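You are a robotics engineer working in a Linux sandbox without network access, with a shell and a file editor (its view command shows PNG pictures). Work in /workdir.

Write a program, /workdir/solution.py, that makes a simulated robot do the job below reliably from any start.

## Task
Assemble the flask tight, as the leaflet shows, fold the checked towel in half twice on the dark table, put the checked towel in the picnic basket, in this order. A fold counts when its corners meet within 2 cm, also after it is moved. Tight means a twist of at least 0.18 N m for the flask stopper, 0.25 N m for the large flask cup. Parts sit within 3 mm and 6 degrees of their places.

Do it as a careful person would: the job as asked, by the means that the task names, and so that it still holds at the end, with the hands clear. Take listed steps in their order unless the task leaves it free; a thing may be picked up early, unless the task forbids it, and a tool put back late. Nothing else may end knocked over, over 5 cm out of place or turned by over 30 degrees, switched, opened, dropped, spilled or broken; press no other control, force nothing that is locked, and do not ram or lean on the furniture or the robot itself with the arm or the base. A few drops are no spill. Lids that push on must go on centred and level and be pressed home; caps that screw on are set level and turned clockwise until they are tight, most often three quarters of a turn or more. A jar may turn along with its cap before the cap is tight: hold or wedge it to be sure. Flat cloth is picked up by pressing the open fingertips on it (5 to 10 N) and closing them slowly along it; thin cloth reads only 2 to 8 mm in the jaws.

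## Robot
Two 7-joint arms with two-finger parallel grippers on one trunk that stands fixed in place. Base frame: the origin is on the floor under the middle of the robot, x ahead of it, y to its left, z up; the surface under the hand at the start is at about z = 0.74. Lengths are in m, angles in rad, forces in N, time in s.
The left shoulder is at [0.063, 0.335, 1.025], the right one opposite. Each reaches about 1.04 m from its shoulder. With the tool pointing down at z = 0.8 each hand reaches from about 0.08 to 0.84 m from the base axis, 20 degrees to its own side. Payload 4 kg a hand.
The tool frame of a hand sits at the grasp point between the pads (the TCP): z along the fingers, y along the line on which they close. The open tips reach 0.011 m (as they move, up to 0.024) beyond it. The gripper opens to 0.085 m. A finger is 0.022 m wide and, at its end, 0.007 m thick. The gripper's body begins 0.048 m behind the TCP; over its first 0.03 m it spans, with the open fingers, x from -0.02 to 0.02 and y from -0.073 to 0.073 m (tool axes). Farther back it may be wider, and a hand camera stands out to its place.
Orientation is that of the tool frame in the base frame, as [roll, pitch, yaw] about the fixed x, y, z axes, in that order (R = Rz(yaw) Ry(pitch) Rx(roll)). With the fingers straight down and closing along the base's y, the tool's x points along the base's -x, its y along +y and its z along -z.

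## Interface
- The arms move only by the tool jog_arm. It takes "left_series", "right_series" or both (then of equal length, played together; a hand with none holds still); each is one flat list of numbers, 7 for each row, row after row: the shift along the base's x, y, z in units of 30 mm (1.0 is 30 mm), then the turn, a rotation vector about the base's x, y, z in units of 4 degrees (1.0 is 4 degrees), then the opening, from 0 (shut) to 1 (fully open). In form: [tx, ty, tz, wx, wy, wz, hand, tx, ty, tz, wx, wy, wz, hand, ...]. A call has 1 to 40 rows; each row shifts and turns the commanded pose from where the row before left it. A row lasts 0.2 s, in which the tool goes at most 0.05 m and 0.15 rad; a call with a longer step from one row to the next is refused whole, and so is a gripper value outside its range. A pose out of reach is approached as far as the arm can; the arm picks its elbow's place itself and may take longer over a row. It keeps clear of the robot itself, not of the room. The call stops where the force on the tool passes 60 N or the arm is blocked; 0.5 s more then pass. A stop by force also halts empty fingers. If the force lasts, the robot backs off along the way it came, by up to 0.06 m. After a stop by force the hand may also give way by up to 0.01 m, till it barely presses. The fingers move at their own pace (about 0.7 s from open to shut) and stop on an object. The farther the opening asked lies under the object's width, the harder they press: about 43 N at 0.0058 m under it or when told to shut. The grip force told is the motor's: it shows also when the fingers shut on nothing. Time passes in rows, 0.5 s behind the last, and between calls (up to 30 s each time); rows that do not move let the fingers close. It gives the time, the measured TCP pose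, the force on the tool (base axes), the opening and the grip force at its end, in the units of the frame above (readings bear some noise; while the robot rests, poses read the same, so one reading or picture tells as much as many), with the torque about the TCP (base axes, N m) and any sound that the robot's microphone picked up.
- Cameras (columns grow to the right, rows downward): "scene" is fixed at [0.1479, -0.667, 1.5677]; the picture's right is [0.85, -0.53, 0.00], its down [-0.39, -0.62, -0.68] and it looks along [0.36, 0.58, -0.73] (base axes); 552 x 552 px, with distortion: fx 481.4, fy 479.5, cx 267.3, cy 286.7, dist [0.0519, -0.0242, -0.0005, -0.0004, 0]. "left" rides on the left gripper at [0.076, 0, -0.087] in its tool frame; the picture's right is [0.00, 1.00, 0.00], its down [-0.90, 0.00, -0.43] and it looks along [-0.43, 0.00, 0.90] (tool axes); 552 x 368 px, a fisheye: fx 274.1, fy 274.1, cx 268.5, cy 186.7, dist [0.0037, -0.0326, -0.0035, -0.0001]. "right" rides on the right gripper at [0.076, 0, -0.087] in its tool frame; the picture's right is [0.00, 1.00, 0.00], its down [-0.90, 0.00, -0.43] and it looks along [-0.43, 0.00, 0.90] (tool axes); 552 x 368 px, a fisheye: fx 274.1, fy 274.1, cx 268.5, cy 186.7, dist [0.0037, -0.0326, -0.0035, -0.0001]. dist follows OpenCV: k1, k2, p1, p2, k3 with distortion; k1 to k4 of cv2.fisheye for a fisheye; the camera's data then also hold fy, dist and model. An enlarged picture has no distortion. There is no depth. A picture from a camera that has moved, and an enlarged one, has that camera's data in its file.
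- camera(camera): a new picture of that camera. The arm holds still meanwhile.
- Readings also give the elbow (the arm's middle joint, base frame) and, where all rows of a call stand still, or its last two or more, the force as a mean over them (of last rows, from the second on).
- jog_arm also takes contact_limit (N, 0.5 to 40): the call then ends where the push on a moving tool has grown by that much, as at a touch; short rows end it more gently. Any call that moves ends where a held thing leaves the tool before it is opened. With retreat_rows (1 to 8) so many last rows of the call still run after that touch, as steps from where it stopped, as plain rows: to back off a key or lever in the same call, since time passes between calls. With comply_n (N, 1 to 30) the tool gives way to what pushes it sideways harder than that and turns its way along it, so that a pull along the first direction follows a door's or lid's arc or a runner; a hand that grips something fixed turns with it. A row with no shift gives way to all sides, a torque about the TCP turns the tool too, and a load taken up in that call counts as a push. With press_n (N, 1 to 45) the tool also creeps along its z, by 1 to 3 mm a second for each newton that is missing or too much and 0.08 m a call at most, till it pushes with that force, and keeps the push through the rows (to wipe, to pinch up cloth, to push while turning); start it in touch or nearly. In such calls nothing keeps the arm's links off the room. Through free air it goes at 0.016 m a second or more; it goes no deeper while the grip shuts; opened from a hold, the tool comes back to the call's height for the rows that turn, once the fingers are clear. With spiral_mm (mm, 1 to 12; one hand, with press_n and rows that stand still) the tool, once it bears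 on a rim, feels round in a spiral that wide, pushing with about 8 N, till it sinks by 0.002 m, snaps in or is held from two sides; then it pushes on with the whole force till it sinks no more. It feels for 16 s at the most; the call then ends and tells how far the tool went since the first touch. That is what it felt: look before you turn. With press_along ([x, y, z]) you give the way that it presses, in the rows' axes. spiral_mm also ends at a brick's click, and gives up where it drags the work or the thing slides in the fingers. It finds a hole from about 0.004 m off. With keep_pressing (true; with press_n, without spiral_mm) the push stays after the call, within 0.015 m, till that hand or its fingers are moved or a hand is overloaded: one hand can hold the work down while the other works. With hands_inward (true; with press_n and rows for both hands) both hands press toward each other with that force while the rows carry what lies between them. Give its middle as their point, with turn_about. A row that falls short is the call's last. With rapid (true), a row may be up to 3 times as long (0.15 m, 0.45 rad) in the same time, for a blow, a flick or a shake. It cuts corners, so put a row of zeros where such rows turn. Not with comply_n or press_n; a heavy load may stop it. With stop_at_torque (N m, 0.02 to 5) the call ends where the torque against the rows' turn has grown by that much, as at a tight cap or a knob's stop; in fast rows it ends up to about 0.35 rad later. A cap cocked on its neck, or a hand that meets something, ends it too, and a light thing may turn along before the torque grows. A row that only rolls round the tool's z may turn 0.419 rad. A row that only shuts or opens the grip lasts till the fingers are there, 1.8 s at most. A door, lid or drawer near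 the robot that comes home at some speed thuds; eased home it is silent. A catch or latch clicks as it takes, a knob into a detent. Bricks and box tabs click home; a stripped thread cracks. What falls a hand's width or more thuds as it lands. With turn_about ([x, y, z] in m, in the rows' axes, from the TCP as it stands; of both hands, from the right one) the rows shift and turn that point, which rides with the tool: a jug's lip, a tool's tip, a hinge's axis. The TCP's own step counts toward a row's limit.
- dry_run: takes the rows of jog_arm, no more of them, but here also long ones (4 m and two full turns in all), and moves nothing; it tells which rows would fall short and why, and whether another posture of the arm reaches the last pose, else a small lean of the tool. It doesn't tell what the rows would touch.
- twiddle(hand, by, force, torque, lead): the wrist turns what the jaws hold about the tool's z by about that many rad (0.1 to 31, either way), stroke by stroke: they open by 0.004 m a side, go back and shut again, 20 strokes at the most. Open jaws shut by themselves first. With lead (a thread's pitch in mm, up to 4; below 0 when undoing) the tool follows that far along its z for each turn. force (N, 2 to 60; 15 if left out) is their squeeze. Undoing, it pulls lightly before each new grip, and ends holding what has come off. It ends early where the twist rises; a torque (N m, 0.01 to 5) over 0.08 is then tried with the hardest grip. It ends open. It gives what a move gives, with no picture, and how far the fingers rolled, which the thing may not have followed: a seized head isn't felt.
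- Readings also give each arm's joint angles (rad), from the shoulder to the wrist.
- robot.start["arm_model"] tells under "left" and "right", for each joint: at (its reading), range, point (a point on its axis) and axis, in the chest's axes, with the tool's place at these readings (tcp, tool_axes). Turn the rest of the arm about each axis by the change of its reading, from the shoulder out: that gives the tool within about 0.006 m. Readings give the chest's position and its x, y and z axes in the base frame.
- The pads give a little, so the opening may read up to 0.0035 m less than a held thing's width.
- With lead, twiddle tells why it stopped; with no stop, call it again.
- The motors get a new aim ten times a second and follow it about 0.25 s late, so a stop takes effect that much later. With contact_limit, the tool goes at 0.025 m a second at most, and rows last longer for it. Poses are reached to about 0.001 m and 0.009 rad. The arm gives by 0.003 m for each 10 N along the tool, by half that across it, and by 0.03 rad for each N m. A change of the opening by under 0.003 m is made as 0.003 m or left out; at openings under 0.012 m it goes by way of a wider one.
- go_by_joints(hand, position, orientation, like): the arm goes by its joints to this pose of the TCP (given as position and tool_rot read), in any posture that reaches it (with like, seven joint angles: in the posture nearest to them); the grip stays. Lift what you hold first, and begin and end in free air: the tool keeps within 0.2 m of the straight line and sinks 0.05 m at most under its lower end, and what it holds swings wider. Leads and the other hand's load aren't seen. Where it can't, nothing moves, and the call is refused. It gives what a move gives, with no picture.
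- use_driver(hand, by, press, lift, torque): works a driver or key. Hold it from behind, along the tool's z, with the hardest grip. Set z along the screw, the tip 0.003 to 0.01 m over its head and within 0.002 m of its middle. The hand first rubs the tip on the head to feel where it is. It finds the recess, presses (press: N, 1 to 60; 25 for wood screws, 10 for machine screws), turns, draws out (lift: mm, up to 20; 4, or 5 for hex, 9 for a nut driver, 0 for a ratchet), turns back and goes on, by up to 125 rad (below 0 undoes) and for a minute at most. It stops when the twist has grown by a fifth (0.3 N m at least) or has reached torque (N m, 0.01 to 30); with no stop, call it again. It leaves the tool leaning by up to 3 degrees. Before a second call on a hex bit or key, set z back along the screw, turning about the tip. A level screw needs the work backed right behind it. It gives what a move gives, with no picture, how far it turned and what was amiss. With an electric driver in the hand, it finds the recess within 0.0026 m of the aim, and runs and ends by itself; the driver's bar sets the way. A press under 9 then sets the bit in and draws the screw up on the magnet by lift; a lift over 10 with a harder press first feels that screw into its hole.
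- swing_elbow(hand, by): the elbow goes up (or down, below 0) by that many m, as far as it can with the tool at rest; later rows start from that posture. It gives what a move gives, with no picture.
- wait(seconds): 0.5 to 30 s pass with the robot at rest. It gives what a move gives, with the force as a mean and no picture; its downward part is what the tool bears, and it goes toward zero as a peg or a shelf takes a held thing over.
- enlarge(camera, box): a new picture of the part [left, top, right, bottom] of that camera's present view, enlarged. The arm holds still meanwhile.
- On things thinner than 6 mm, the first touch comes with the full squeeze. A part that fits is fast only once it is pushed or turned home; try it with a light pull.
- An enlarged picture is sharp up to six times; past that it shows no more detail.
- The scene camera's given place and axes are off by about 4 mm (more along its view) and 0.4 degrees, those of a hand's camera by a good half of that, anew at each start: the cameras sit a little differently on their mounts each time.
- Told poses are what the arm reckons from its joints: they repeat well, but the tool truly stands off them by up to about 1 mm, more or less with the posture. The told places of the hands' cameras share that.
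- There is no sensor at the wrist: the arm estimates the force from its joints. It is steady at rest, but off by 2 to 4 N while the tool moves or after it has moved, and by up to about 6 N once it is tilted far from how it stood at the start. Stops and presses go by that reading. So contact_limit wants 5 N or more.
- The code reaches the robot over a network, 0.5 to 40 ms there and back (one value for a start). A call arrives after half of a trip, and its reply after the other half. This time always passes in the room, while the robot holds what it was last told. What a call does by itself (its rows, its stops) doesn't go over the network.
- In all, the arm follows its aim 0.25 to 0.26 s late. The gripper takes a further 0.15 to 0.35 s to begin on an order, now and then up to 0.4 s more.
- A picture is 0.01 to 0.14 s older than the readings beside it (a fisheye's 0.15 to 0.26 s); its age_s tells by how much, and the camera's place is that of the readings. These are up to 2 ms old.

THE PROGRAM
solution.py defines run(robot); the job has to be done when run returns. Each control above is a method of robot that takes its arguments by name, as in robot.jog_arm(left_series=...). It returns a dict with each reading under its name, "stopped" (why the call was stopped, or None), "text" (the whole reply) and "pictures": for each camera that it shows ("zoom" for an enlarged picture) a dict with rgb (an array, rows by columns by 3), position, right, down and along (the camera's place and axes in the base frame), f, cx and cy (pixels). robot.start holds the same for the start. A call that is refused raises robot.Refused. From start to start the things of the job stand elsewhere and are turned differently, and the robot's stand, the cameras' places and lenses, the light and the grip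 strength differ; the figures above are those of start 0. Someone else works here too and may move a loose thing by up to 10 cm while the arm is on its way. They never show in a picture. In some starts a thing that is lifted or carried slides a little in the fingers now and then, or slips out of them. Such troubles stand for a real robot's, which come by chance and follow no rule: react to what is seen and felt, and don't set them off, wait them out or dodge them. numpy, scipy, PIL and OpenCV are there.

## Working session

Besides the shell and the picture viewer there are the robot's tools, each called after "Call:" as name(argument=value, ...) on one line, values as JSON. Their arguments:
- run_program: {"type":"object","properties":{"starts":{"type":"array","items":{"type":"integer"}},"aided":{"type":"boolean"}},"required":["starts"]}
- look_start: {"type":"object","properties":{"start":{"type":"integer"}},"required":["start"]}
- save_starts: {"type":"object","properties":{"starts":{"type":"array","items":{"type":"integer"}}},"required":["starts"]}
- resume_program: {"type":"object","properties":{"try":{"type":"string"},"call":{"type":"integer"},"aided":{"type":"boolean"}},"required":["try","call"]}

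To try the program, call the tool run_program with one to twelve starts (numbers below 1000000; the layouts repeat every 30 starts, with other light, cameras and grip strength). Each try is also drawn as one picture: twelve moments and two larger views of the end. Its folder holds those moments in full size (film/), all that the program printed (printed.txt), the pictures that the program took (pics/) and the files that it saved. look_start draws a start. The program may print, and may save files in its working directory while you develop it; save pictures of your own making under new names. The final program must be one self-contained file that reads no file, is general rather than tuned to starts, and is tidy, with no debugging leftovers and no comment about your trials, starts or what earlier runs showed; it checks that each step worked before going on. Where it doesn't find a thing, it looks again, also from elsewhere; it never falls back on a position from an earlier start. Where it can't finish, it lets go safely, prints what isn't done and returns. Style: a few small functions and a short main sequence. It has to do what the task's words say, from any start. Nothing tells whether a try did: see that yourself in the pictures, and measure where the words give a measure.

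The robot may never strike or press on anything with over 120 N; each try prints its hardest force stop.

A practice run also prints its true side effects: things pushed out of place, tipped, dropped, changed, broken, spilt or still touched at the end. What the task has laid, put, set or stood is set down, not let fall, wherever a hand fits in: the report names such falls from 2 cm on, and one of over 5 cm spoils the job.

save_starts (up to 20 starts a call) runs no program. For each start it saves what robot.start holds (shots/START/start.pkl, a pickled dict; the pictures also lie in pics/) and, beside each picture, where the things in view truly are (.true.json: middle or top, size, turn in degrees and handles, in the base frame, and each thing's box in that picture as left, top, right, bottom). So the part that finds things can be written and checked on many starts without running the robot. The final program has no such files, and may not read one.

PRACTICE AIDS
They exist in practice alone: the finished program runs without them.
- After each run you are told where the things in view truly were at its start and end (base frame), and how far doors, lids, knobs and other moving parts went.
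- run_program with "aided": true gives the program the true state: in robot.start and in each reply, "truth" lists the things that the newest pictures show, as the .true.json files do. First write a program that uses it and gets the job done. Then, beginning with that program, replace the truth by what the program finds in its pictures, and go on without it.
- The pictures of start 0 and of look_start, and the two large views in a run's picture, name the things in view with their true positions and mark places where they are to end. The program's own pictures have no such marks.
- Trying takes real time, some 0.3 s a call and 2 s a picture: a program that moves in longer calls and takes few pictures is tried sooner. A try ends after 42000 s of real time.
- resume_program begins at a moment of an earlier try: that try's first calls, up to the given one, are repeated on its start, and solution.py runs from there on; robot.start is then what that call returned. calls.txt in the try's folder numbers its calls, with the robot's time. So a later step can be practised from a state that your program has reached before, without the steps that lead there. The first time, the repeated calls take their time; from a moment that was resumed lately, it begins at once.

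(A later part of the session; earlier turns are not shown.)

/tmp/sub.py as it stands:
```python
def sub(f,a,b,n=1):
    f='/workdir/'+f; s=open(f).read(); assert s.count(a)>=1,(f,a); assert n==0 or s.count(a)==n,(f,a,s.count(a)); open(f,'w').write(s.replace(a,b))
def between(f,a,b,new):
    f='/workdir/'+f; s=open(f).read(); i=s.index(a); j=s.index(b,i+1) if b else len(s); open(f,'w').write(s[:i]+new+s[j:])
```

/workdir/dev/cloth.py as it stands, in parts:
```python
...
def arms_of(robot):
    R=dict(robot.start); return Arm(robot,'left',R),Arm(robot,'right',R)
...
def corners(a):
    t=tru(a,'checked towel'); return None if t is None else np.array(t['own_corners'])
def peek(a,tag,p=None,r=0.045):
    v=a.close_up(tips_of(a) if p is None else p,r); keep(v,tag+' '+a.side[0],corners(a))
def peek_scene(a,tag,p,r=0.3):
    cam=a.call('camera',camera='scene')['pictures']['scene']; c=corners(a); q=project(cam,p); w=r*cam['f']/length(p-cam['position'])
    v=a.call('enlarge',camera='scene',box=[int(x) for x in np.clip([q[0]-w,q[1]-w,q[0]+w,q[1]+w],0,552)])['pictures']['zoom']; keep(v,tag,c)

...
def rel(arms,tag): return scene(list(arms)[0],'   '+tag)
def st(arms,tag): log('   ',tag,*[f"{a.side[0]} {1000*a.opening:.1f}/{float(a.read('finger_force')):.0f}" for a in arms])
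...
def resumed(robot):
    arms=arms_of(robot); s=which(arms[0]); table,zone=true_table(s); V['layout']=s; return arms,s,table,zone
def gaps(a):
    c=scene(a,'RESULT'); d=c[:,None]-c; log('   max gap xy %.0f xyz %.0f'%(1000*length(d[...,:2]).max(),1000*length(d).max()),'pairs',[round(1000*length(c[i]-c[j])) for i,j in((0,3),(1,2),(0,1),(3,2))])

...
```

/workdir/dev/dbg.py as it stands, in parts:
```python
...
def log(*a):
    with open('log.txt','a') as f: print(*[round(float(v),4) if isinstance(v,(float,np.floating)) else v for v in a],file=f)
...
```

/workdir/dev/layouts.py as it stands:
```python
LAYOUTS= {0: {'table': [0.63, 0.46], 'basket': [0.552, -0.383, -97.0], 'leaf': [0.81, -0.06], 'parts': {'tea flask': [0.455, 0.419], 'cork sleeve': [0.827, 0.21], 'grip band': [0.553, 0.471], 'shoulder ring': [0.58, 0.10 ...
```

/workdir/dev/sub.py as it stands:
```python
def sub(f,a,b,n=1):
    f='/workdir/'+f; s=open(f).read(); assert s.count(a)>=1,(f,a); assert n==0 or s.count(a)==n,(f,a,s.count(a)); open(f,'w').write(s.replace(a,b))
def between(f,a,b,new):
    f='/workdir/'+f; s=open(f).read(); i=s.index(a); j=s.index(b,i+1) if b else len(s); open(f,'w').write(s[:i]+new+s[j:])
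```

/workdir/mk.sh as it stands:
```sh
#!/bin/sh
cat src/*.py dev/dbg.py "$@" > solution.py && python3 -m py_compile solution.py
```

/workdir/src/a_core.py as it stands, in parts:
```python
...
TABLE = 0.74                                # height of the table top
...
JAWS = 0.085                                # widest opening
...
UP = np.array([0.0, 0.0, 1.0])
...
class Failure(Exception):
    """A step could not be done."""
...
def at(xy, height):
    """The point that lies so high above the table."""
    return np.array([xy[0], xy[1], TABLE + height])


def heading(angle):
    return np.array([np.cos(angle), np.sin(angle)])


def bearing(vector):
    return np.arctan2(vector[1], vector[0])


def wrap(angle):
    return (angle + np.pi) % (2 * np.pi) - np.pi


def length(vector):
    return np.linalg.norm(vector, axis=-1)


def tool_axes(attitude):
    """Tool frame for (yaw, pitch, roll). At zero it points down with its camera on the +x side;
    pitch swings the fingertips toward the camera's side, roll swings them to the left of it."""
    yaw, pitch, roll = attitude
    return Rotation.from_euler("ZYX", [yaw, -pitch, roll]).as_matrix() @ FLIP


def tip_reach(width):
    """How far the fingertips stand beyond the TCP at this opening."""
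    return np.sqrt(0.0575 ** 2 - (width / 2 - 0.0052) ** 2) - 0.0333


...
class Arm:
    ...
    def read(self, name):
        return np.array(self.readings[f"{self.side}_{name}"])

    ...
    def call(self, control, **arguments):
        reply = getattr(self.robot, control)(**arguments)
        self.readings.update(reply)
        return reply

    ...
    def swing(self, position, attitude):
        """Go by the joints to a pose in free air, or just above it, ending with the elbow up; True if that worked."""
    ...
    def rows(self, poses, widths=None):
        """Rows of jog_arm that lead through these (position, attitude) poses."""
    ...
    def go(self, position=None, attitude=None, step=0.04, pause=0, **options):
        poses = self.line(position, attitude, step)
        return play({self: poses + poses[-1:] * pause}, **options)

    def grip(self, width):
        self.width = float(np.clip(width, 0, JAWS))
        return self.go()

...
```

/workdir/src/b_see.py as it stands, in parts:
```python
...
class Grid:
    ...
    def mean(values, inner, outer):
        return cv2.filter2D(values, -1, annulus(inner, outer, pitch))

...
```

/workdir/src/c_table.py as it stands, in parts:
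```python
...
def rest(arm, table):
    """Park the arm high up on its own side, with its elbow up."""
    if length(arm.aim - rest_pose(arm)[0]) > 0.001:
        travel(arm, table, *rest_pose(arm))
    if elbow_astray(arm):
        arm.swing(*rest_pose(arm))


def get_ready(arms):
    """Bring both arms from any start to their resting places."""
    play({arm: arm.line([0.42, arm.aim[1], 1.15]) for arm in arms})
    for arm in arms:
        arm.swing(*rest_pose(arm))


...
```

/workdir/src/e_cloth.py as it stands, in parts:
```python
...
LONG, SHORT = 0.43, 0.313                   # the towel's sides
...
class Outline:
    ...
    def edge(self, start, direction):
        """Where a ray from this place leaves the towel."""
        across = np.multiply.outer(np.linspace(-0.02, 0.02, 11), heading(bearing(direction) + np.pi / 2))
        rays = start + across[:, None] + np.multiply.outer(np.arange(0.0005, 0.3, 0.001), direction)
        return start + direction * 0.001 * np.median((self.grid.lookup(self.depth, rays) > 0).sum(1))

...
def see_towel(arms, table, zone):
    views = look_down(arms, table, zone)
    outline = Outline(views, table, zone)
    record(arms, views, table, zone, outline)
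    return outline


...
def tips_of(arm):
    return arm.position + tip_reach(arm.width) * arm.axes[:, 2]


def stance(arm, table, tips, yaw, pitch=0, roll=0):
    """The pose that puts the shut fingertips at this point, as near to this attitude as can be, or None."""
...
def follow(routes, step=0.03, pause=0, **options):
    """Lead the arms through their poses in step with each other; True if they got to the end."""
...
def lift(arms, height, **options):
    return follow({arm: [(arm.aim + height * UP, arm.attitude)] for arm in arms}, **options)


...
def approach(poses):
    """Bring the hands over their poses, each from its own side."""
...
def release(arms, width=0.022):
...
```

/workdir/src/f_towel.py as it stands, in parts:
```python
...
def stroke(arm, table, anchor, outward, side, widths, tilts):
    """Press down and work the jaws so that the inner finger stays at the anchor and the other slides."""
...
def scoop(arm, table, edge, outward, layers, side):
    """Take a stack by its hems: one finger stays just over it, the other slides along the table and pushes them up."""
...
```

Call:
resume_program(try="060_start3", call=211, aided=true)

```text
start 3: the program crashed; ended at 433 s after 23 calls; force stops 0; side effects: none; picture: runs/063_start3/film.png
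truly, at the start (base frame, m): tea flask middle [0.535, 0.273, 0.821], turned 65.0 degrees; cork sleeve middle [0.649, 0.305, 0.77], turned -178.0 degrees; grip band middle [0.628, 0.193, 0.749], turned 81.0 degrees; shoulder ring middle [0.503, 0.511, 0.745], turned -120.0 degrees; leaf infuser middle [0.59, 0.445, 0.765], turned 166.0 degrees; stopper seal middle [0.469, 0.398, 0.746], turned 34.0 degrees; small flask cup middle [0.37, 0.303, 0.764], turned 58.0 degrees; flask stopper middle [0.521, 0.116, 0.751], turned 111.0 degrees; large flask cup middle [0.665, 0.379, 0.771], turned -89.0 degrees; checked towel middle [0.439, -0.036, 0.764], its own corners [[0.468, 0.02, 0.741], [0.533, -0.089, 0.752], [0.464, -0.063, 0.797], [0.417, 0.072, 0.741]], 24% lying open; dark table top [0.53, 0.46, 0.74], turned -90.0 degrees; picnic basket top [0.468, -0.342, 0.745], turned -86.0 degrees; flask leaflet middle [0.714, -0.074, 0.883], turned -90.0 degrees; picnic basket middle [0.468, -0.342, 0.767], turned -86.0 degrees
truly, at the end (base frame, m): tea flask middle [0.72, 0.5, 0.821], turned -157.0 degrees; cork sleeve middle [0.75, 0.412, 0.77], turned 0.0 degrees; grip band middle [0.739, 0.27, 0.749], turned -142.0 degrees; shoulder ring middle [0.503, 0.511, 0.745], turned -120.0 degrees; leaf infuser middle [0.59, 0.445, 0.765], turned 166.0 degrees; stopper seal middle [0.44, 0.619, 0.746], turned -135.0 degrees; small flask cup middle [0.741, 0.34, 0.764], turned -161.0 degrees; flask stopper middle [0.641, 0.538, 0.752], turned -120.0 degrees; large flask cup middle [0.665, 0.379, 0.771], turned -89.0 degrees; checked towel middle [0.364, 0.004, 0.744], its own corners [[0.272, -0.083, 0.741], [0.269, -0.076, 0.741], [0.277, -0.084, 0.741], [0.268,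 -0.08, 0.746]], 26% lying open; dark table top [0.53, 0.46, 0.74], turned -90.0 degrees; picnic basket top [0.468, -0.342, 0.745], turned -86.0 degrees; picnic basket middle [0.468, -0.342, 0.767], turned -86.0 degrees; red airlock middle [0.58, 0.593, 0.778], turned -90.0 degrees; airlock bell middle [0.46, 0.65, 0.755], turned -90.0 degrees; yellow vented lid middle [0.365, 0.64, 0.75], turned -90.0 degrees
Traceback (most recent call last):
  File "solution.py", line 1883, in run
    clamp(R,table,y); rel(arms,'clamped')
    ~~~~~^^^^^^^^^^^
  File "solution.py", line 1876, in clamp
    arm.call('jog_arm', right_series=arm.rows(poses, widths)); arm.width = 0; arm.aim, arm.attitude = poses[-1]
    ~~~~~~~~^^^^^^^^^^^^^^^^^^^^^^^^^^^^^^^^^^^^^^^^^^^^^^^^^
  File "solution.py", line 1754, in _logged
    r=_call(self,control,**k)
  File "solution.py", line 94, in call
    reply = getattr(self.robot, control)(**arguments)
Refused: row 1 steps farther than a row can; nothing moved
```

```bash
cd /workdir && cat runs/063_start3/log.txt | cut -c1-220; tail -5 runs/063_start3/printed.txt
```

```text
SIGHT 0 size [224. 161.] area 0.254 miss [4, 7] t 410.9 real 11 [[335,-87,1],[331,-80,1],[339,-88,1],[331,-84,6]] open 0.26 
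   shoved t 424.6 real 42 [[272,-83,1],[269,-76,1],[277,-84,1],[268,-80,6]] open 0.26 
right edge -0.073
way [(np.True_, array([ 1.71,  0.94,  0.  ,  2.39, -1.53, -0.79,  1.31]))] [ 0.6967 -0.      0.7174]
   !! 432.5 ["right hand out of reach, approached as far as the arm can: row 5 (row 5: the arm would meet the robot's body; short by 0.011 m and"]
           ~~~~~~~~~~~~^^
Refused: row 1 steps farther than a row can; nothing moved
```

View /workdir/runs/063_start3/peek.png

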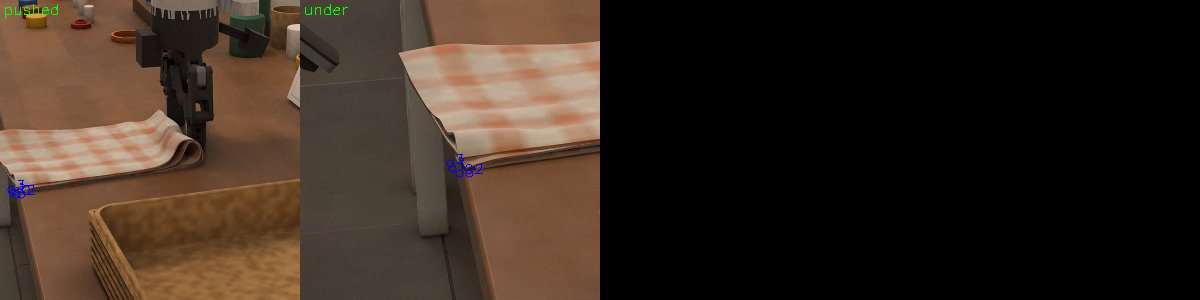

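```bash
cd /workdir && cat > dev/x24.py <<'E'
def finger_pose(tip, attitude, width, side):
    return tip - tool_axes(attitude) @ [0, side * width / 2, tip_reach(width)], np.array(attitude, float)
def run(robot):
    arms=L,R=arms_of(robot); get_ready(arms)
    R.width=0.04; R.swing(np.array([0.3,0.05,0.9]),np.array([np.pi/2,0,-0.5])); R.go(pause=3)
    first=True
    for turn in (0,-0.6,-1.2):
      for roll in (0.4,0.6,0.8,1.0):
        out=[]
        for x in (0.21,0.26,0.31):
            low=None
            for h in (-0.03,-0.015,0,0.015,0.03):
                p=finger_pose(at((x,0.02),h),[np.pi/2+turn,0,-roll],0.04,-1)
                r=robot.dry_run(right_series=R.rows([p]))
                if first: log(r['text'][:400]); first=False
                if 'short' not in r['text'] and 'meet' not in r['text']: low=h; break
                last=r['text']
            out.append(low)
        log(turn,roll,out)
    log(last[:400])
E
./mk.sh dev/layouts.py dev/cloth.py dev/x24.py
```

```text
(no output)
```

Call:
run_program(starts=[3])

```text
start 3: the program ran to its end; ended at 24 s after 68 calls; force stops 0; side effects: none; picture: runs/064_start3/film.png
truly, at the start (base frame, m): tea flask middle [0.535, 0.273, 0.821], turned 65.0 degrees; cork sleeve middle [0.649, 0.305, 0.77], turned -178.0 degrees; grip band middle [0.628, 0.193, 0.749], turned 81.0 degrees; shoulder ring middle [0.503, 0.511, 0.745], turned -120.0 degrees; leaf infuser middle [0.59, 0.445, 0.765], turned 166.0 degrees; stopper seal middle [0.469, 0.398, 0.746], turned 34.0 degrees; small flask cup middle [0.37, 0.303, 0.764], turned 58.0 degrees; flask stopper middle [0.521, 0.116, 0.751], turned 111.0 degrees; large flask cup middle [0.665, 0.379, 0.771], turned -89.0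 degrees; checked towel middle [0.439, -0.036, 0.764], its own corners [[0.468, 0.02, 0.741], [0.533, -0.089, 0.752], [0.464, -0.063, 0.797], [0.417, 0.072, 0.741]], 24% lying open; dark table top [0.53, 0.46, 0.74], turned -90.0 degrees; picnic basket top [0.468, -0.342, 0.745], turned -86.0 degrees; flask leaflet middle [0.714, -0.074, 0.883], turned -90.0 degrees; picnic basket middle [0.468, -0.342, 0.767], turned -86.0 degrees
truly, at the end (base frame, m): tea flask middle [0.535, 0.273, 0.821], turned 65.0 degrees; cork sleeve middle [0.649, 0.305, 0.77], turned -178.0 degrees; grip band middle [0.628, 0.193, 0.749], turned 81.0 degrees; shoulder ring middle [0.503, 0.511, 0.745], turned -120.0 degrees; leaf infuser middle [0.59, 0.445, 0.765], turned 166.0 degrees; stopper seal middle [0.469, 0.398, 0.746], turned 34.0 degrees; small flask cup middle [0.37, 0.303, 0.764], turned 58.0 degrees; flask stopper middle [0.521, 0.116, 0.751], turned 111.0 degrees; large flask cup middle [0.665, 0.379, 0.771], turned -89.0 degrees; checked towel middle [0.439, -0.036, 0.764], its own corners [[0.468, 0.02, 0.741], [0.533, -0.089, 0.752], [0.464, -0.063, 0.797], [0.417, 0.072, 0.741]], 24% lying open; dark table top [0.53, 0.46, 0.74], turned -90.0 degrees; picnic basket top [0.468, -0.342, 0.745], turned -86.0 degrees; red airlock middle [0.58, 0.593, 0.778], turned -90.0 degrees; airlock bell middle [0.46, 0.65, 0.755], turned -90.0 degrees; yellow vented lid middle [0.365, 0.64, 0.75], turned -90.0 degrees; blue airlock middle [0.58, 0.655, 0.778], turned -90.0 degrees
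```

```bash
cd /workdir && cat runs/064_start3/log.txt | cut -c1-420; tail -3 runs/064_start3/printed.txt
```

```text
every row is in reach
0 0.4 [-0.03, -0.03, -0.03]
0 0.6 [-0.015, -0.03, -0.03]
0 0.8 [None, -0.015, -0.03]
0 1.0 [None, None, -0.03]
-0.6 0.4 [-0.03, -0.03, -0.03]
-0.6 0.6 [-0.015, -0.03, -0.03]
-0.6 0.8 [0, -0.03, -0.03]
-0.6 1.0 [0.015, -0.015, -0.03]
-1.2 0.4 [-0.03, -0.03, -0.03]
-1.2 0.6 [-0.03, -0.03, -0.03]
-1.2 0.8 [-0.03, -0.03, -0.03]
-1.2 1.0 [None, -0.03, -0.03]
right hand would fall short: row 1 (row 1: the arm would meet the other arm; short by 0.03 m and 0.279 rad; no clear posture reaches the last pose from here; it does with the tool turned by [0.244, 0.087, 0.0] rad about the base axes)
```

```bash
cd /workdir && cat > dev/x23.py <<'E'
def finger_pose(tip, attitude, width, side):
    """The pose that puts one finger's tip (side: along the tool's y) at this point."""
    return tip - tool_axes(attitude) @ [0, side * width / 2, tip_reach(width)], np.array(attitude, float)
def shove(arm, table, outline, overhang):
    far = outline.edge(outline.centre, outline.ahead)
    goal = np.array([table.front - overhang + LONG / 2 + 0.008, far[1]])
    arm.width = JAWS
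    poses = [(at(xy + out * heading(a), h + 0.005) - tip_reach(JAWS) * tool_axes([a, 0.5, 0])[:, 2], np.array([a, 0.5, 0])) for xy, out, a, h in
             ((far, 0.035, bearing(outline.ahead), 0.08), (far, 0.035, bearing(outline.ahead), 0.002), (far, 0.014, bearing(outline.ahead), 0.002), (goal, 0.013, 0, 0.002), (goal, 0.035, 0, 0.004), (goal, 0.04, 0, 0.1))]
    follow({arm: poses[:2]}); follow({arm: poses[2:4]}, step=0.008); peek_scene(arm,'pushed',at(outline.centre-[0.06,0],0),0.17); follow({arm: poses[4:]})
def clamp(arm, table, y):
    roll = np.interp(table.front, [0.22, 0.32], [0.55, 0.85])
    attitude = [np.pi / 2, 0, -roll]
    way = [finger_pose(at((table.front - out, y), height), attitude, 0.05, -1) for out, height in ((0.045, 0.1), (0.04, 0.0), (0.03, -0.015), (0.012, -0.018), (0.008, 0.002))]
    arm.width = 0.05
    ok=follow({arm: way[:1]}) and follow({arm: way[1:]}, step=0.012, pause=1); peek_scene(arm,'under',at((table.front,y),0),0.08)
    if not ok: raise Failure('x')
    widths = [0.04, 0.03, 0.02, 0.012, 0.006, 0, 0]
    poses = [finger_pose(at((table.front - 0.004, y), 0.004), attitude, max(w, 0.004), -1) for w in widths]
    arm.call('jog_arm', right_series=arm.rows(poses, widths)); arm.width = 0; arm.aim, arm.attitude = poses[-1]
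    arm.grip(0); st([arm],'clamped'); peek_scene(arm,'clamped',at((table.front,y),0),0.08)
    return roll
def run(robot):
    arms,s,table,zone=resumed(robot); L,R=arms; b=LAYOUTS[s]['basket']; centre,angle=np.array(b[:2]),np.radians(b[2]+90)
    o=see_towel(arms,table,zone); rest(L,table)
    shove(R,table,o,0.045); rel(arms,'shoved')
    y=o.edge(o.centre,-o.left)[1]; c=corners(R); log('right edge',y); y=c[:,1].mean()+0.03
    roll=clamp(R,table,y); rel(arms,'clamped')
    tips=tips_of(R)[:2]; B=0.42
    follow({R:[stance(R,table,at(tips+d*heading(B),h),np.pi/2+t*B,-t*B,-r*roll) for d,h,t,r in ((0.005,0.04,0,0.9),(0.05,0.14,0.5,0.4),(0.11,0.22,1,0),(0.11,0.28,1,0))]},pause=2)
    rel(arms,'lifted'); peek_scene(R,'lifted',tips_of(R)-0.11*UP,0.17)
    end=centre+0.085*heading(angle)+0.045*heading(angle+np.pi/2); go=heading(angle+B)
    way=[stance(R,table,at(end-d*go,h),angle-np.pi/2+t*B,-t*B,r) for d,h,t,r in ((0.28,0.28,1,0),(0.28,0.22,1,0),(0.22,0.19,1,0),(0.11,0.12,0.7,-0.1),(0.04,0.06,0.3,-0.3),(0,0.015,0,-0.5))]
    follow({R:way[:2]},pause=2); peek_scene(R,'rim',tips_of(R)-0.1*UP,0.17)
    follow({R:way[2:4]},step=0.02); peek_scene(R,'comb',at(centre,0.03),0.2)
    follow({R:way[4:]},step=0.02); rel(arms,'laid'); peek_scene(R,'laid',at(centre,0.03),0.2)
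    release([R],0.03)
    R.go(at(centre+[-0.05,0.0],0.25),(angle,0.2,0),pause=2); peek(R,'end',at(centre,0.01),0.16); gaps(L)
E
./mk.sh dev/layouts.py dev/cloth.py dev/x23.py
```

```text
(no output)
```

Call:
resume_program(try="060_start3", call=211, aided=true)

```text
start 3: the program ran to its end; ended at 460 s after 46 calls; force stops 0; side effects: none; picture: runs/065_start3/film.png
truly, at the start (base frame, m): tea flask middle [0.535, 0.273, 0.821], turned 65.0 degrees; cork sleeve middle [0.649, 0.305, 0.77], turned -178.0 degrees; grip band middle [0.628, 0.193, 0.749], turned 81.0 degrees; shoulder ring middle [0.503, 0.511, 0.745], turned -120.0 degrees; leaf infuser middle [0.59, 0.445, 0.765], turned 166.0 degrees; stopper seal middle [0.469, 0.398, 0.746], turned 34.0 degrees; small flask cup middle [0.37, 0.303, 0.764], turned 58.0 degrees; flask stopper middle [0.521, 0.116, 0.751], turned 111.0 degrees; large flask cup middle [0.665, 0.379, 0.771], turned -89.0 degrees; checked towel middle [0.439, -0.036, 0.764], its own corners [[0.468, 0.02, 0.741], [0.533, -0.089, 0.752], [0.464, -0.063, 0.797], [0.417, 0.072, 0.741]], 24% lying open; dark table top [0.53, 0.46, 0.74], turned -90.0 degrees; picnic basket top [0.468, -0.342, 0.745], turned -86.0 degrees; flask leaflet middle [0.714, -0.074, 0.883], turned -90.0 degrees; picnic basket middle [0.468, -0.342, 0.767], turned -86.0 degrees
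truly, at the end (base frame, m): tea flask middle [0.72, 0.5, 0.821], turned -157.0 degrees; cork sleeve middle [0.75, 0.412, 0.77], turned 0.0 degrees; grip band middle [0.739, 0.27, 0.749], turned -142.0 degrees; shoulder ring middle [0.503, 0.511, 0.745], turned -120.0 degrees; leaf infuser middle [0.59, 0.445, 0.765], turned 166.0 degrees; stopper seal middle [0.44, 0.619, 0.746], turned -135.0 degrees; small flask cup middle [0.741, 0.34, 0.764], turned -161.0 degrees; flask stopper middle [0.641, 0.538, 0.752], turned -120.0 degrees; large flask cup middle [0.665, 0.379, 0.771], turned -89.0 degrees; checked towel middle [0.46, -0.337, 0.755], its own corners [[0.576, -0.255, 0.746], [0.579, -0.269, 0.746], [0.387, -0.328, 0.746], [0.578, -0.257, 0.747]], 27% lying open; dark table top [0.53, 0.46, 0.74], turned -90.0 degrees; picnic basket top [0.477, -0.34, 0.745], turned -87.0 degrees; picnic basket middle [0.477, -0.34, 0.767], turned -87.0 degrees; red airlock middle [0.58, 0.593, 0.778], turned -90.0 degrees; airlock bell middle [0.46, 0.65, 0.755], turned -90.0 degrees; yellow vented lid middle [0.365, 0.64, 0.75], turned -90.0 degrees
```

```bash
cd /workdir && cat runs/065_start3/log.txt | cut -c1-220; tail -5 runs/065_start3/printed.txt
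```

```text
SIGHT 0 size [225. 160.] area 0.254 miss [7, 5] t 410.9 real 10 [[335,-87,1],[331,-80,1],[339,-88,1],[331,-84,6]] open 0.26 
   shoved t 424.9 real 39 [[260,-75,1],[257,-68,1],[265,-77,1],[257,-73,6]] open 0.25 
right edge -0.0723
    clamped r 4.4/25
   clamped t 437.4 real 70 [[262,-75,16],[261,-67,14],[262,-75,1],[260,-75,22]] open 0.25 
   lifted t 442.1 real 96 [[381,-22,308],[377,-16,305],[240,44,56],[383,-17,313]] open 0.14 
   laid t 453.3 real 163 [[547,-264,36],[553,-276,33],[378,-330,6],[547,-264,41]] open 0.26 
RESULT t 460.2 real 179 [[576,-255,6],[579,-269,6],[387,-328,6],[578,-257,7]] open 0.27 
   max gap xy 204 xyz 204 pairs [3, 201, 14, 204]
```

View /workdir/runs/065_start3/peek.png

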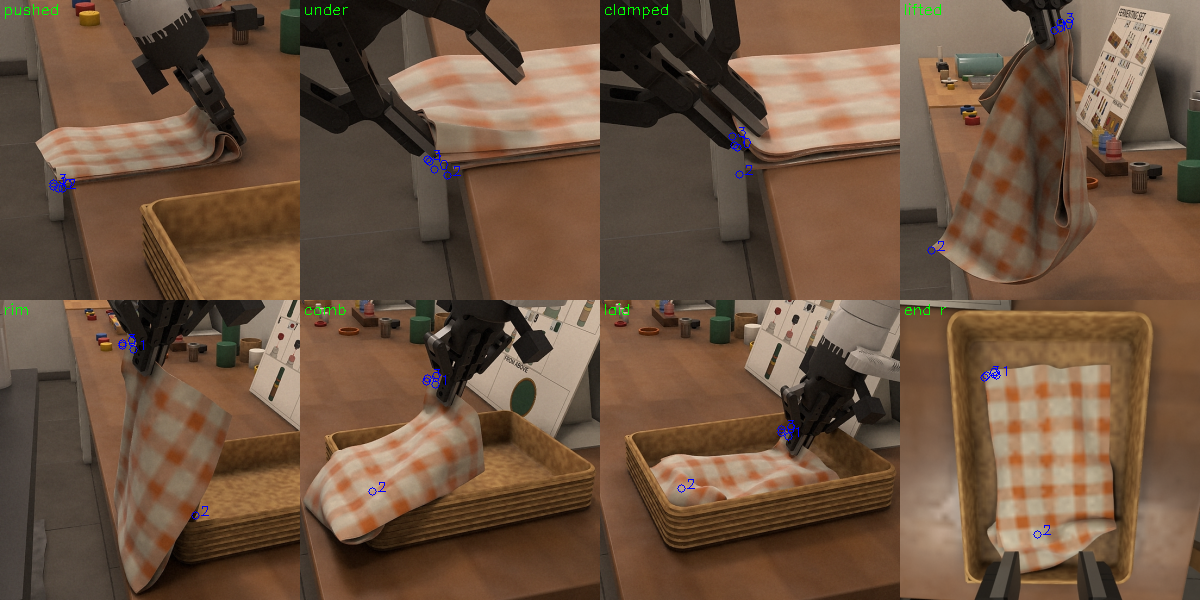

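```bash
cd /workdir && python3 - <<'E'
exec(open('/workdir/dev/sub.py').read())
sub('dev/x23.py',"shove(R,table,o,0.045); rel(arms,'shoved')","shove(R,table,o,0.073); rel(arms,'shoved'); o=see_towel(arms,table,zone); rest(L,table)")
E
./mk.sh dev/layouts.py dev/cloth.py dev/x23.py
```

```text
(no output)
```

Call:
resume_program(try="060_start3", call=211, aided=true)

```text
start 3: the program ran to its end; ended at 474 s after 56 calls; force stops 0; side effects: none; picture: runs/066_start3/film.png
truly, at the start (base frame, m): tea flask middle [0.535, 0.273, 0.821], turned 65.0 degrees; cork sleeve middle [0.649, 0.305, 0.77], turned -178.0 degrees; grip band middle [0.628, 0.193, 0.749], turned 81.0 degrees; shoulder ring middle [0.503, 0.511, 0.745], turned -120.0 degrees; leaf infuser middle [0.59, 0.445, 0.765], turned 166.0 degrees; stopper seal middle [0.469, 0.398, 0.746], turned 34.0 degrees; small flask cup middle [0.37, 0.303, 0.764], turned 58.0 degrees; flask stopper middle [0.521, 0.116, 0.751], turned 111.0 degrees; large flask cup middle [0.665, 0.379, 0.771], turned -89.0 degrees; checked towel middle [0.439, -0.036, 0.764], its own corners [[0.468, 0.02, 0.741], [0.533, -0.089, 0.752], [0.464, -0.063, 0.797], [0.417, 0.072, 0.741]], 24% lying open; dark table top [0.53, 0.46, 0.74], turned -90.0 degrees; picnic basket top [0.468, -0.342, 0.745], turned -86.0 degrees; flask leaflet middle [0.714, -0.074, 0.883], turned -90.0 degrees; picnic basket middle [0.468, -0.342, 0.767], turned -86.0 degrees
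truly, at the end (base frame, m): tea flask middle [0.72, 0.5, 0.821], turned -157.0 degrees; cork sleeve middle [0.75, 0.412, 0.77], turned 0.0 degrees; grip band middle [0.739, 0.27, 0.749], turned -142.0 degrees; shoulder ring middle [0.503, 0.511, 0.745], turned -120.0 degrees; leaf infuser middle [0.59, 0.445, 0.765], turned 166.0 degrees; stopper seal middle [0.44, 0.619, 0.746], turned -135.0 degrees; small flask cup middle [0.741, 0.34, 0.764], turned -161.0 degrees; flask stopper middle [0.641, 0.538, 0.752], turned -120.0 degrees; large flask cup middle [0.665, 0.379, 0.771], turned -89.0 degrees; checked towel middle [0.359, -0.354, 0.759], its own corners [[0.328, -0.389, 0.799], [0.247, -0.381, 0.64], [0.256, -0.252, 0.684], [0.536, -0.265, 0.749]], 33% lying open; dark table top [0.53, 0.46, 0.74], turned -90.0 degrees; picnic basket top [0.479, -0.34, 0.745], turned -87.0 degrees; picnic basket middle [0.479, -0.34, 0.767], turned -87.0 degrees; red airlock middle [0.58, 0.593, 0.778], turned -90.0 degrees; airlock bell middle [0.46, 0.65, 0.755], turned -90.0 degrees; yellow vented lid middle [0.365, 0.64, 0.75], turned -90.0 degrees
```

```bash
cd /workdir && cat runs/066_start3/log.txt | cut -c1-220; tail -5 runs/066_start3/printed.txt
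```

```text
SIGHT 0 size [225. 160.] area 0.254 miss [6, 5] t 410.9 real 9 [[335,-87,1],[331,-80,1],[339,-88,1],[331,-84,6]] open 0.26 
   shoved t 425.4 real 37 [[257,-75,-32],[256,-68,-36],[258,-77,-29],[247,-73,-32]] open 0.22 
elbow reset left [-0.206  0.279 -0.663  1.508  0.171  1.41  -0.464]
elbow reset right [ 0.929  0.319  0.632  1.436 -0.19   1.442 -0.297]
SIGHT 1 size [178. 163.] area 0.195 miss [1, 3] t 436.1 real 48 [[258,-75,-32],[256,-68,-36],[258,-77,-29],[248,-73,-32]] open 0.22 
right edge -0.0644
    clamped r 2.3/36
   clamped t 450.8 real 82 [[266,-73,-35],[264,-69,-38],[268,-78,-29],[262,-75,-18]] open 0.21 
   lifted t 455.5 real 105 [[293,-15,32],[252,-62,-54],[259,-73,-46],[382,-35,274]] open 0.15 
   laid t 466.7 real 163 [[321,-392,58],[243,-382,-97],[255,-255,-55],[533,-263,7]] open 0.32 
RESULT t 473.8 real 176 [[328,-389,59],[247,-381,-100],[256,-252,-56],[536,-265,9]] open 0.33 
   max gap xy 311 xyz 330 pairs [247, 137, 179, 288]
```

View /workdir/runs/066_start3/peek.png

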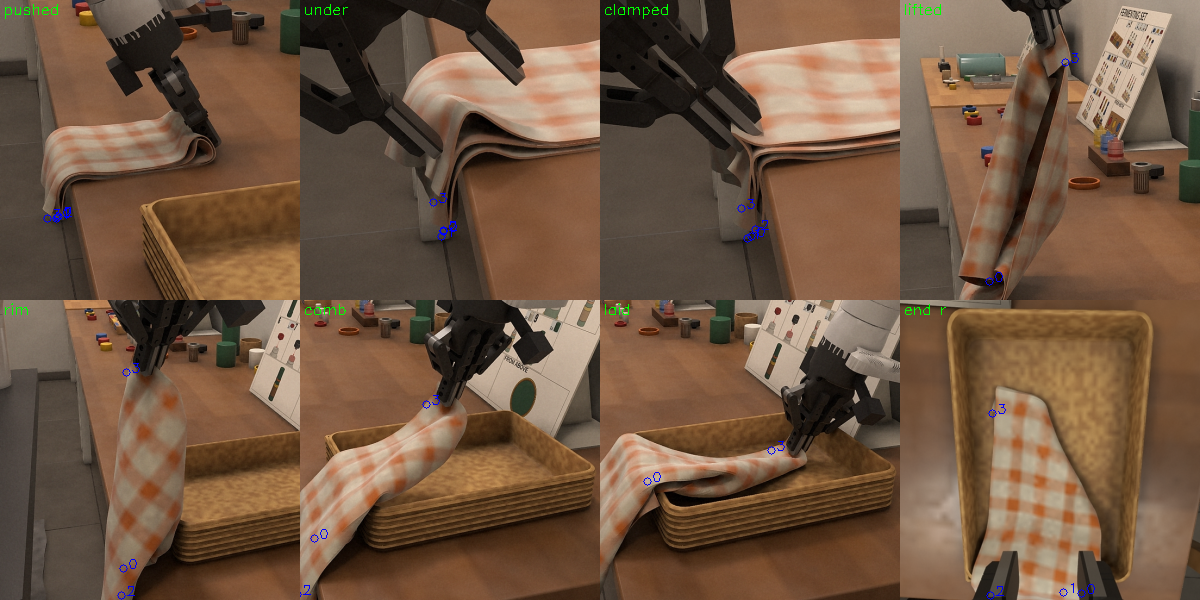

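```bash
cd /workdir && cat > dev/x25.py <<'E'
def run(robot):
    arms,s,table,zone=resumed(robot); L,R=arms; b=LAYOUTS[s]['basket']; centre,angle=np.array(b[:2]),np.radians(b[2]+90)
    o=see_towel(arms,table,zone); rest(L,table)
    yaw = scoop(R, table, o.edge(o.centre, o.left), o.left, 4, -1)
    rel(arms,'scooped'); peek_scene(R,'scooped',at(o.centre,0),0.17)
    tips = tips_of(R)[:2]
    follow({R: [stance(R, table, at(tips - back * o.left, height), yaw) for back, height in ((0.005, 0.04), (0.04, 0.11), (0.08, 0.16), (0.08, 0.23))]}, step=0.02, pause=2)
    rel(arms, "lifted"); peek_scene(R,'lifted',tips_of(R)-0.07*UP,0.15)
    way=[stance(R,table,at(centre+d*heading(angle+np.pi/2),h),angle,0,-r) for d,h,r in ((-0.15,0.23,0),(-0.15,0.15,0),(-0.09,0.125,0),(-0.03,0.09,0.1),(0.005,0.05,0.2),(0.025,0.015,0.3))]
    follow({R:way[:2]},pause=2); rel(arms,'rim'); peek_scene(R,'rim',tips_of(R)-0.07*UP,0.15)
    follow({R:way[2:3]},step=0.015); peek_scene(R,'comb',at(centre,0.03),0.2)
    follow({R:way[3:4]},step=0.015); peek_scene(R,'comb',at(centre,0.03),0.2)
    follow({R:way[4:]},step=0.015); rel(arms,'laid'); peek_scene(R,'laid',at(centre,0.03),0.2)
    release([R],0.03)
    R.go(at(centre+[-0.05,0.0],0.25),(angle,0.2,0),pause=2); peek(R,'end',at(centre,0.01),0.16); gaps(L)
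E
./mk.sh dev/layouts.py dev/cloth.py dev/x25.py
```

```text
(no output)
```

Call:
resume_program(try="060_start3", call=211, aided=true)

```text
start 3: the program ran to its end; ended at 444 s after 41 calls; force stops 0; side effects: none; picture: runs/067_start3/film.png
truly, at the start (base frame, m): tea flask middle [0.535, 0.273, 0.821], turned 65.0 degrees; cork sleeve middle [0.649, 0.305, 0.77], turned -178.0 degrees; grip band middle [0.628, 0.193, 0.749], turned 81.0 degrees; shoulder ring middle [0.503, 0.511, 0.745], turned -120.0 degrees; leaf infuser middle [0.59, 0.445, 0.765], turned 166.0 degrees; stopper seal middle [0.469, 0.398, 0.746], turned 34.0 degrees; small flask cup middle [0.37, 0.303, 0.764], turned 58.0 degrees; flask stopper middle [0.521, 0.116, 0.751], turned 111.0 degrees; large flask cup middle [0.665, 0.379, 0.771], turned -89.0 degrees; checked towel middle [0.439, -0.036, 0.764], its own corners [[0.468, 0.02, 0.741], [0.533, -0.089, 0.752], [0.464, -0.063, 0.797], [0.417, 0.072, 0.741]], 24% lying open; dark table top [0.53, 0.46, 0.74], turned -90.0 degrees; picnic basket top [0.468, -0.342, 0.745], turned -86.0 degrees; flask leaflet middle [0.714, -0.074, 0.883], turned -90.0 degrees; picnic basket middle [0.468, -0.342, 0.767], turned -86.0 degrees
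truly, at the end (base frame, m): tea flask middle [0.72, 0.5, 0.821], turned -157.0 degrees; cork sleeve middle [0.75, 0.412, 0.77], turned 0.0 degrees; grip band middle [0.739, 0.27, 0.749], turned -142.0 degrees; shoulder ring middle [0.503, 0.511, 0.745], turned -120.0 degrees; leaf infuser middle [0.59, 0.445, 0.765], turned 166.0 degrees; stopper seal middle [0.44, 0.619, 0.746], turned -135.0 degrees; small flask cup middle [0.741, 0.34, 0.764], turned -161.0 degrees; flask stopper middle [0.641, 0.538, 0.752], turned -120.0 degrees; large flask cup middle [0.665, 0.379, 0.771], turned -89.0 degrees; checked towel middle [0.489, -0.38, 0.767], its own corners [[0.385, -0.444, 0.775], [0.435, -0.352, 0.746], [0.461, -0.377, 0.746], [0.369, -0.426, 0.762]], 19% lying open; dark table top [0.53, 0.46, 0.74], turned -90.0 degrees; picnic basket top [0.468, -0.342, 0.745], turned -86.0 degrees; picnic basket middle [0.468, -0.342, 0.767], turned -86.0 degrees; red airlock middle [0.58, 0.593, 0.778], turned -90.0 degrees; airlock bell middle [0.46, 0.65, 0.755], turned -90.0 degrees; yellow vented lid middle [0.365, 0.64, 0.75], turned -90.0 degrees
```

```bash
cd /workdir && cat runs/067_start3/log.txt | cut -c1-220; tail -5 runs/067_start3/printed.txt
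```

```text
SIGHT 0 size [224. 160.] area 0.253 miss [5, 7] t 410.9 real 10 [[335,-87,1],[331,-80,1],[339,-88,1],[331,-84,6]] open 0.26 
    stroked r 11.7/36
   scooped t 425.4 real 50 [[336,-87,2],[332,-81,2],[340,-89,1],[334,-83,7]] open 0.22 
   lifted t 429.5 real 74 [[374,-71,99],[373,-68,90],[398,-81,57],[374,-83,107]] open 0.1 
   rim t 434.2 real 96 [[419,-510,1],[438,-353,17],[461,-379,6],[416,-524,22]] open 0.17 
   laid t 439.5 real 124 [[385,-444,37],[435,-352,6],[461,-377,6],[370,-424,24]] open 0.18 
RESULT t 444.1 real 137 [[385,-444,35],[435,-352,6],[461,-377,6],[369,-426,22]] open 0.19 
   max gap xy 105 xyz 109 pairs [27, 36, 109, 105]
```

View /workdir/runs/067_start3/peek.png

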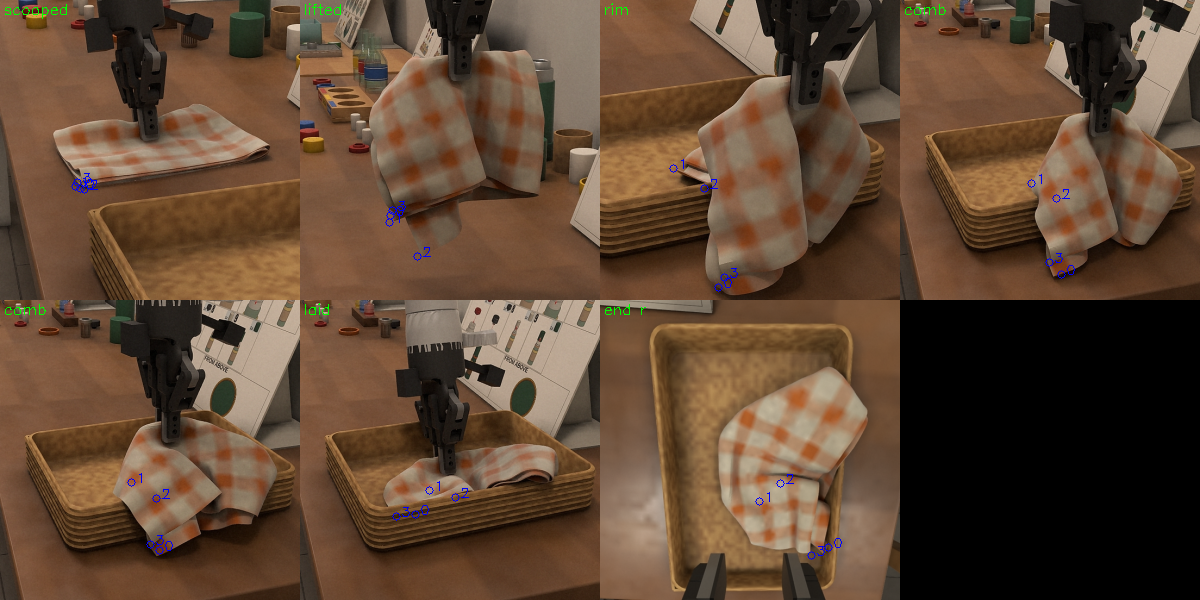

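```bash
cd /workdir && cat > dev/x26.py <<'E'
def offs(arms,tag,ahead):
    arms[0].call('camera',camera='scene'); c=corners(arms[0]); left=heading(bearing(ahead)+np.pi/2)
    d=(c-c.mean(0))*1000; log('  %-14s'%tag,'gap %.0f'%length(d[:,None]-d).max(),'out',np.round(-d[:,:2]@ahead).astype(int),'side',np.round(-d[:,:2]@left).astype(int),'z',np.round((c[:,2]-TABLE)*1000).astype(int),'mean',np.round(c.mean(0)[:2]*1000))
def scoop2(arm, table, edge, outward, depth, thick):
    widths = np.append(np.arange(depth + 0.012, 0.002, -0.004), 0)
    tilts = np.arcsin(thick / (np.maximum(widths, 0.008) + 0.007))
    yaw = wrap(bearing(outward) - np.pi / 2)
    approach({arm: stance(arm, table, at(edge - depth / 2 * outward, 0), yaw)})
    stroke(arm, table, edge - depth * outward, outward, -1, widths, tilts)
    return yaw
def run(robot):
    arms,s,table,zone=resumed(robot); L,R=arms
    o=see_towel(arms,table,zone); ahead=o.ahead; edge=o.edge(o.centre,-ahead); offs(arms,'start',ahead)
    L.go(at(edge+[0.0,0.24],0.1),(-np.pi/2,0.9,0))
    for depth,thick in ((0.042,0.003),(0.03,0.003),(0.061,0.003),(0.061,0.005)):
        scoop2(R,table,edge,-ahead,depth,thick); offs(arms,'scooped %g %g'%(depth,thick),ahead); peek_scene(R,'scooped',at(edge+0.03*ahead,0.01),0.1)
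        lift([R],0.04,step=0.015); offs(arms,'raised',ahead); peek_scene(R,'raised',at(edge+0.03*ahead,0.02),0.1); lift([R],-0.034,step=0.015)
        release([R],0.03); offs(arms,'released',ahead);  peek_scene(R,'released',at(edge+0.03*ahead,0.01),0.1)
E
./mk.sh dev/layouts.py dev/cloth.py dev/x26.py
```

```text
(no output)
```

Call:
resume_program(try="060_start3", call=211, aided=true)

```text
start 3: the program ran to its end; ended at 474 s after 76 calls; force stops 0; side effects: none; picture: runs/068_start3/film.png
truly, at the start (base frame, m): tea flask middle [0.535, 0.273, 0.821], turned 65.0 degrees; cork sleeve middle [0.649, 0.305, 0.77], turned -178.0 degrees; grip band middle [0.628, 0.193, 0.749], turned 81.0 degrees; shoulder ring middle [0.503, 0.511, 0.745], turned -120.0 degrees; leaf infuser middle [0.59, 0.445, 0.765], turned 166.0 degrees; stopper seal middle [0.469, 0.398, 0.746], turned 34.0 degrees; small flask cup middle [0.37, 0.303, 0.764], turned 58.0 degrees; flask stopper middle [0.521, 0.116, 0.751], turned 111.0 degrees; large flask cup middle [0.665, 0.379, 0.771], turned -89.0 degrees; checked towel middle [0.439, -0.036, 0.764], its own corners [[0.468, 0.02, 0.741], [0.533, -0.089, 0.752], [0.464, -0.063, 0.797], [0.417, 0.072, 0.741]], 24% lying open; dark table top [0.53, 0.46, 0.74], turned -90.0 degrees; picnic basket top [0.468, -0.342, 0.745], turned -86.0 degrees; flask leaflet middle [0.714, -0.074, 0.883], turned -90.0 degrees; picnic basket middle [0.468, -0.342, 0.767], turned -86.0 degrees
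truly, at the end (base frame, m): tea flask middle [0.72, 0.5, 0.821], turned -157.0 degrees; cork sleeve middle [0.75, 0.412, 0.77], turned 0.0 degrees; grip band middle [0.739, 0.27, 0.749], turned -142.0 degrees; shoulder ring middle [0.503, 0.511, 0.745], turned -120.0 degrees; leaf infuser middle [0.59, 0.445, 0.765], turned 166.0 degrees; stopper seal middle [0.44, 0.619, 0.746], turned -135.0 degrees; small flask cup middle [0.741, 0.34, 0.764], turned -161.0 degrees; flask stopper middle [0.641, 0.538, 0.752], turned -120.0 degrees; large flask cup middle [0.665, 0.379, 0.771], turned -89.0 degrees; checked towel middle [0.427, 0.0, 0.745], its own corners [[0.329, -0.071, 0.741], [0.328, -0.055, 0.741], [0.334, -0.076, 0.741], [0.327, -0.075, 0.743]], 25% lying open; dark table top [0.53, 0.46, 0.74], turned -90.0 degrees; picnic basket top [0.468, -0.342, 0.745], turned -86.0 degrees; flask leaflet middle [0.714, -0.074, 0.883], turned -90.0 degrees; picnic basket middle [0.468, -0.342, 0.767], turned -86.0 degrees; yellow vented lid middle [0.365, 0.64, 0.75], turned -90.0 degrees
```

```bash
cd /workdir && cat runs/068_start3/log.txt | cut -c1-220; tail -5 runs/068_start3/printed.txt
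```

```text
SIGHT 0 size [225. 159.] area 0.253 miss [6, 7] t 410.9 real 9 [[335,-87,1],[331,-80,1],[339,-88,1],[331,-84,6]] open 0.26 
  start          gap 11 out [-1  2 -4  3] side [ 2 -5  4 -1] z [1 1 1 6] mean [334. -85.]
    stroked r 7.3/7
  scooped 0.042 0.003 gap 25 out [ 3  0 -4  1] side [ 2 -8  8 -3] z [34 30 25 47] mean [346. -53.]
  raised         gap 78 out [-4 -5 12 -3] side [ -1 -15  20  -3] z [61 61  1 74] mean [344. -65.]
  released       gap 32 out [ 2  3 -7  3] side [  2 -16  14   0] z [1 1 1 4] mean [326. -78.]
    stroked r 11.7/32
  scooped 0.03 0.003 gap 26 out [ 1  2 -2  0] side [  4 -16  10   2] z [1 2 1 9] mean [328. -65.]
  raised         gap 46 out [-2  6 -3 -2] side [-2 -7 12 -3] z [36  1  1 45] mean [330. -72.]
  released       gap 23 out [ 2  3 -6  1] side [  4 -14   8   2] z [1 3 1 5] mean [324. -75.]
    stroked r 8.8/34
  scooped 0.061 0.003 gap 26 out [-4 -3  5  3] side [  5 -13   5   2] z [18 18  1 18] mean [343. -54.]
  raised         gap 33 out [-7 -3  7  3] side [  7 -10  -1   4] z [55 56 26 55] mean [347. -58.]
  released       gap 23 out [ 1  1 -4  2] side [  2 -15   8   5] z [1 1 1 1] mean [326. -71.]
    stroked r 9.9/36
  scooped 0.061 0.005 gap 20 out [-5 -5  6  4] side [ 6 -9  2  1] z [17 14  1 14] mean [347. -64.]
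  raised         gap 33 out [-8 -5 10  3] side [ 8 -7 -4  3] z [54 52 28 50] mean [350. -64.]
  released       gap 22 out [ 1 -1 -3  3] side [  2 -14   7   5] z [1 1 1 3] mean [330. -69.]
```

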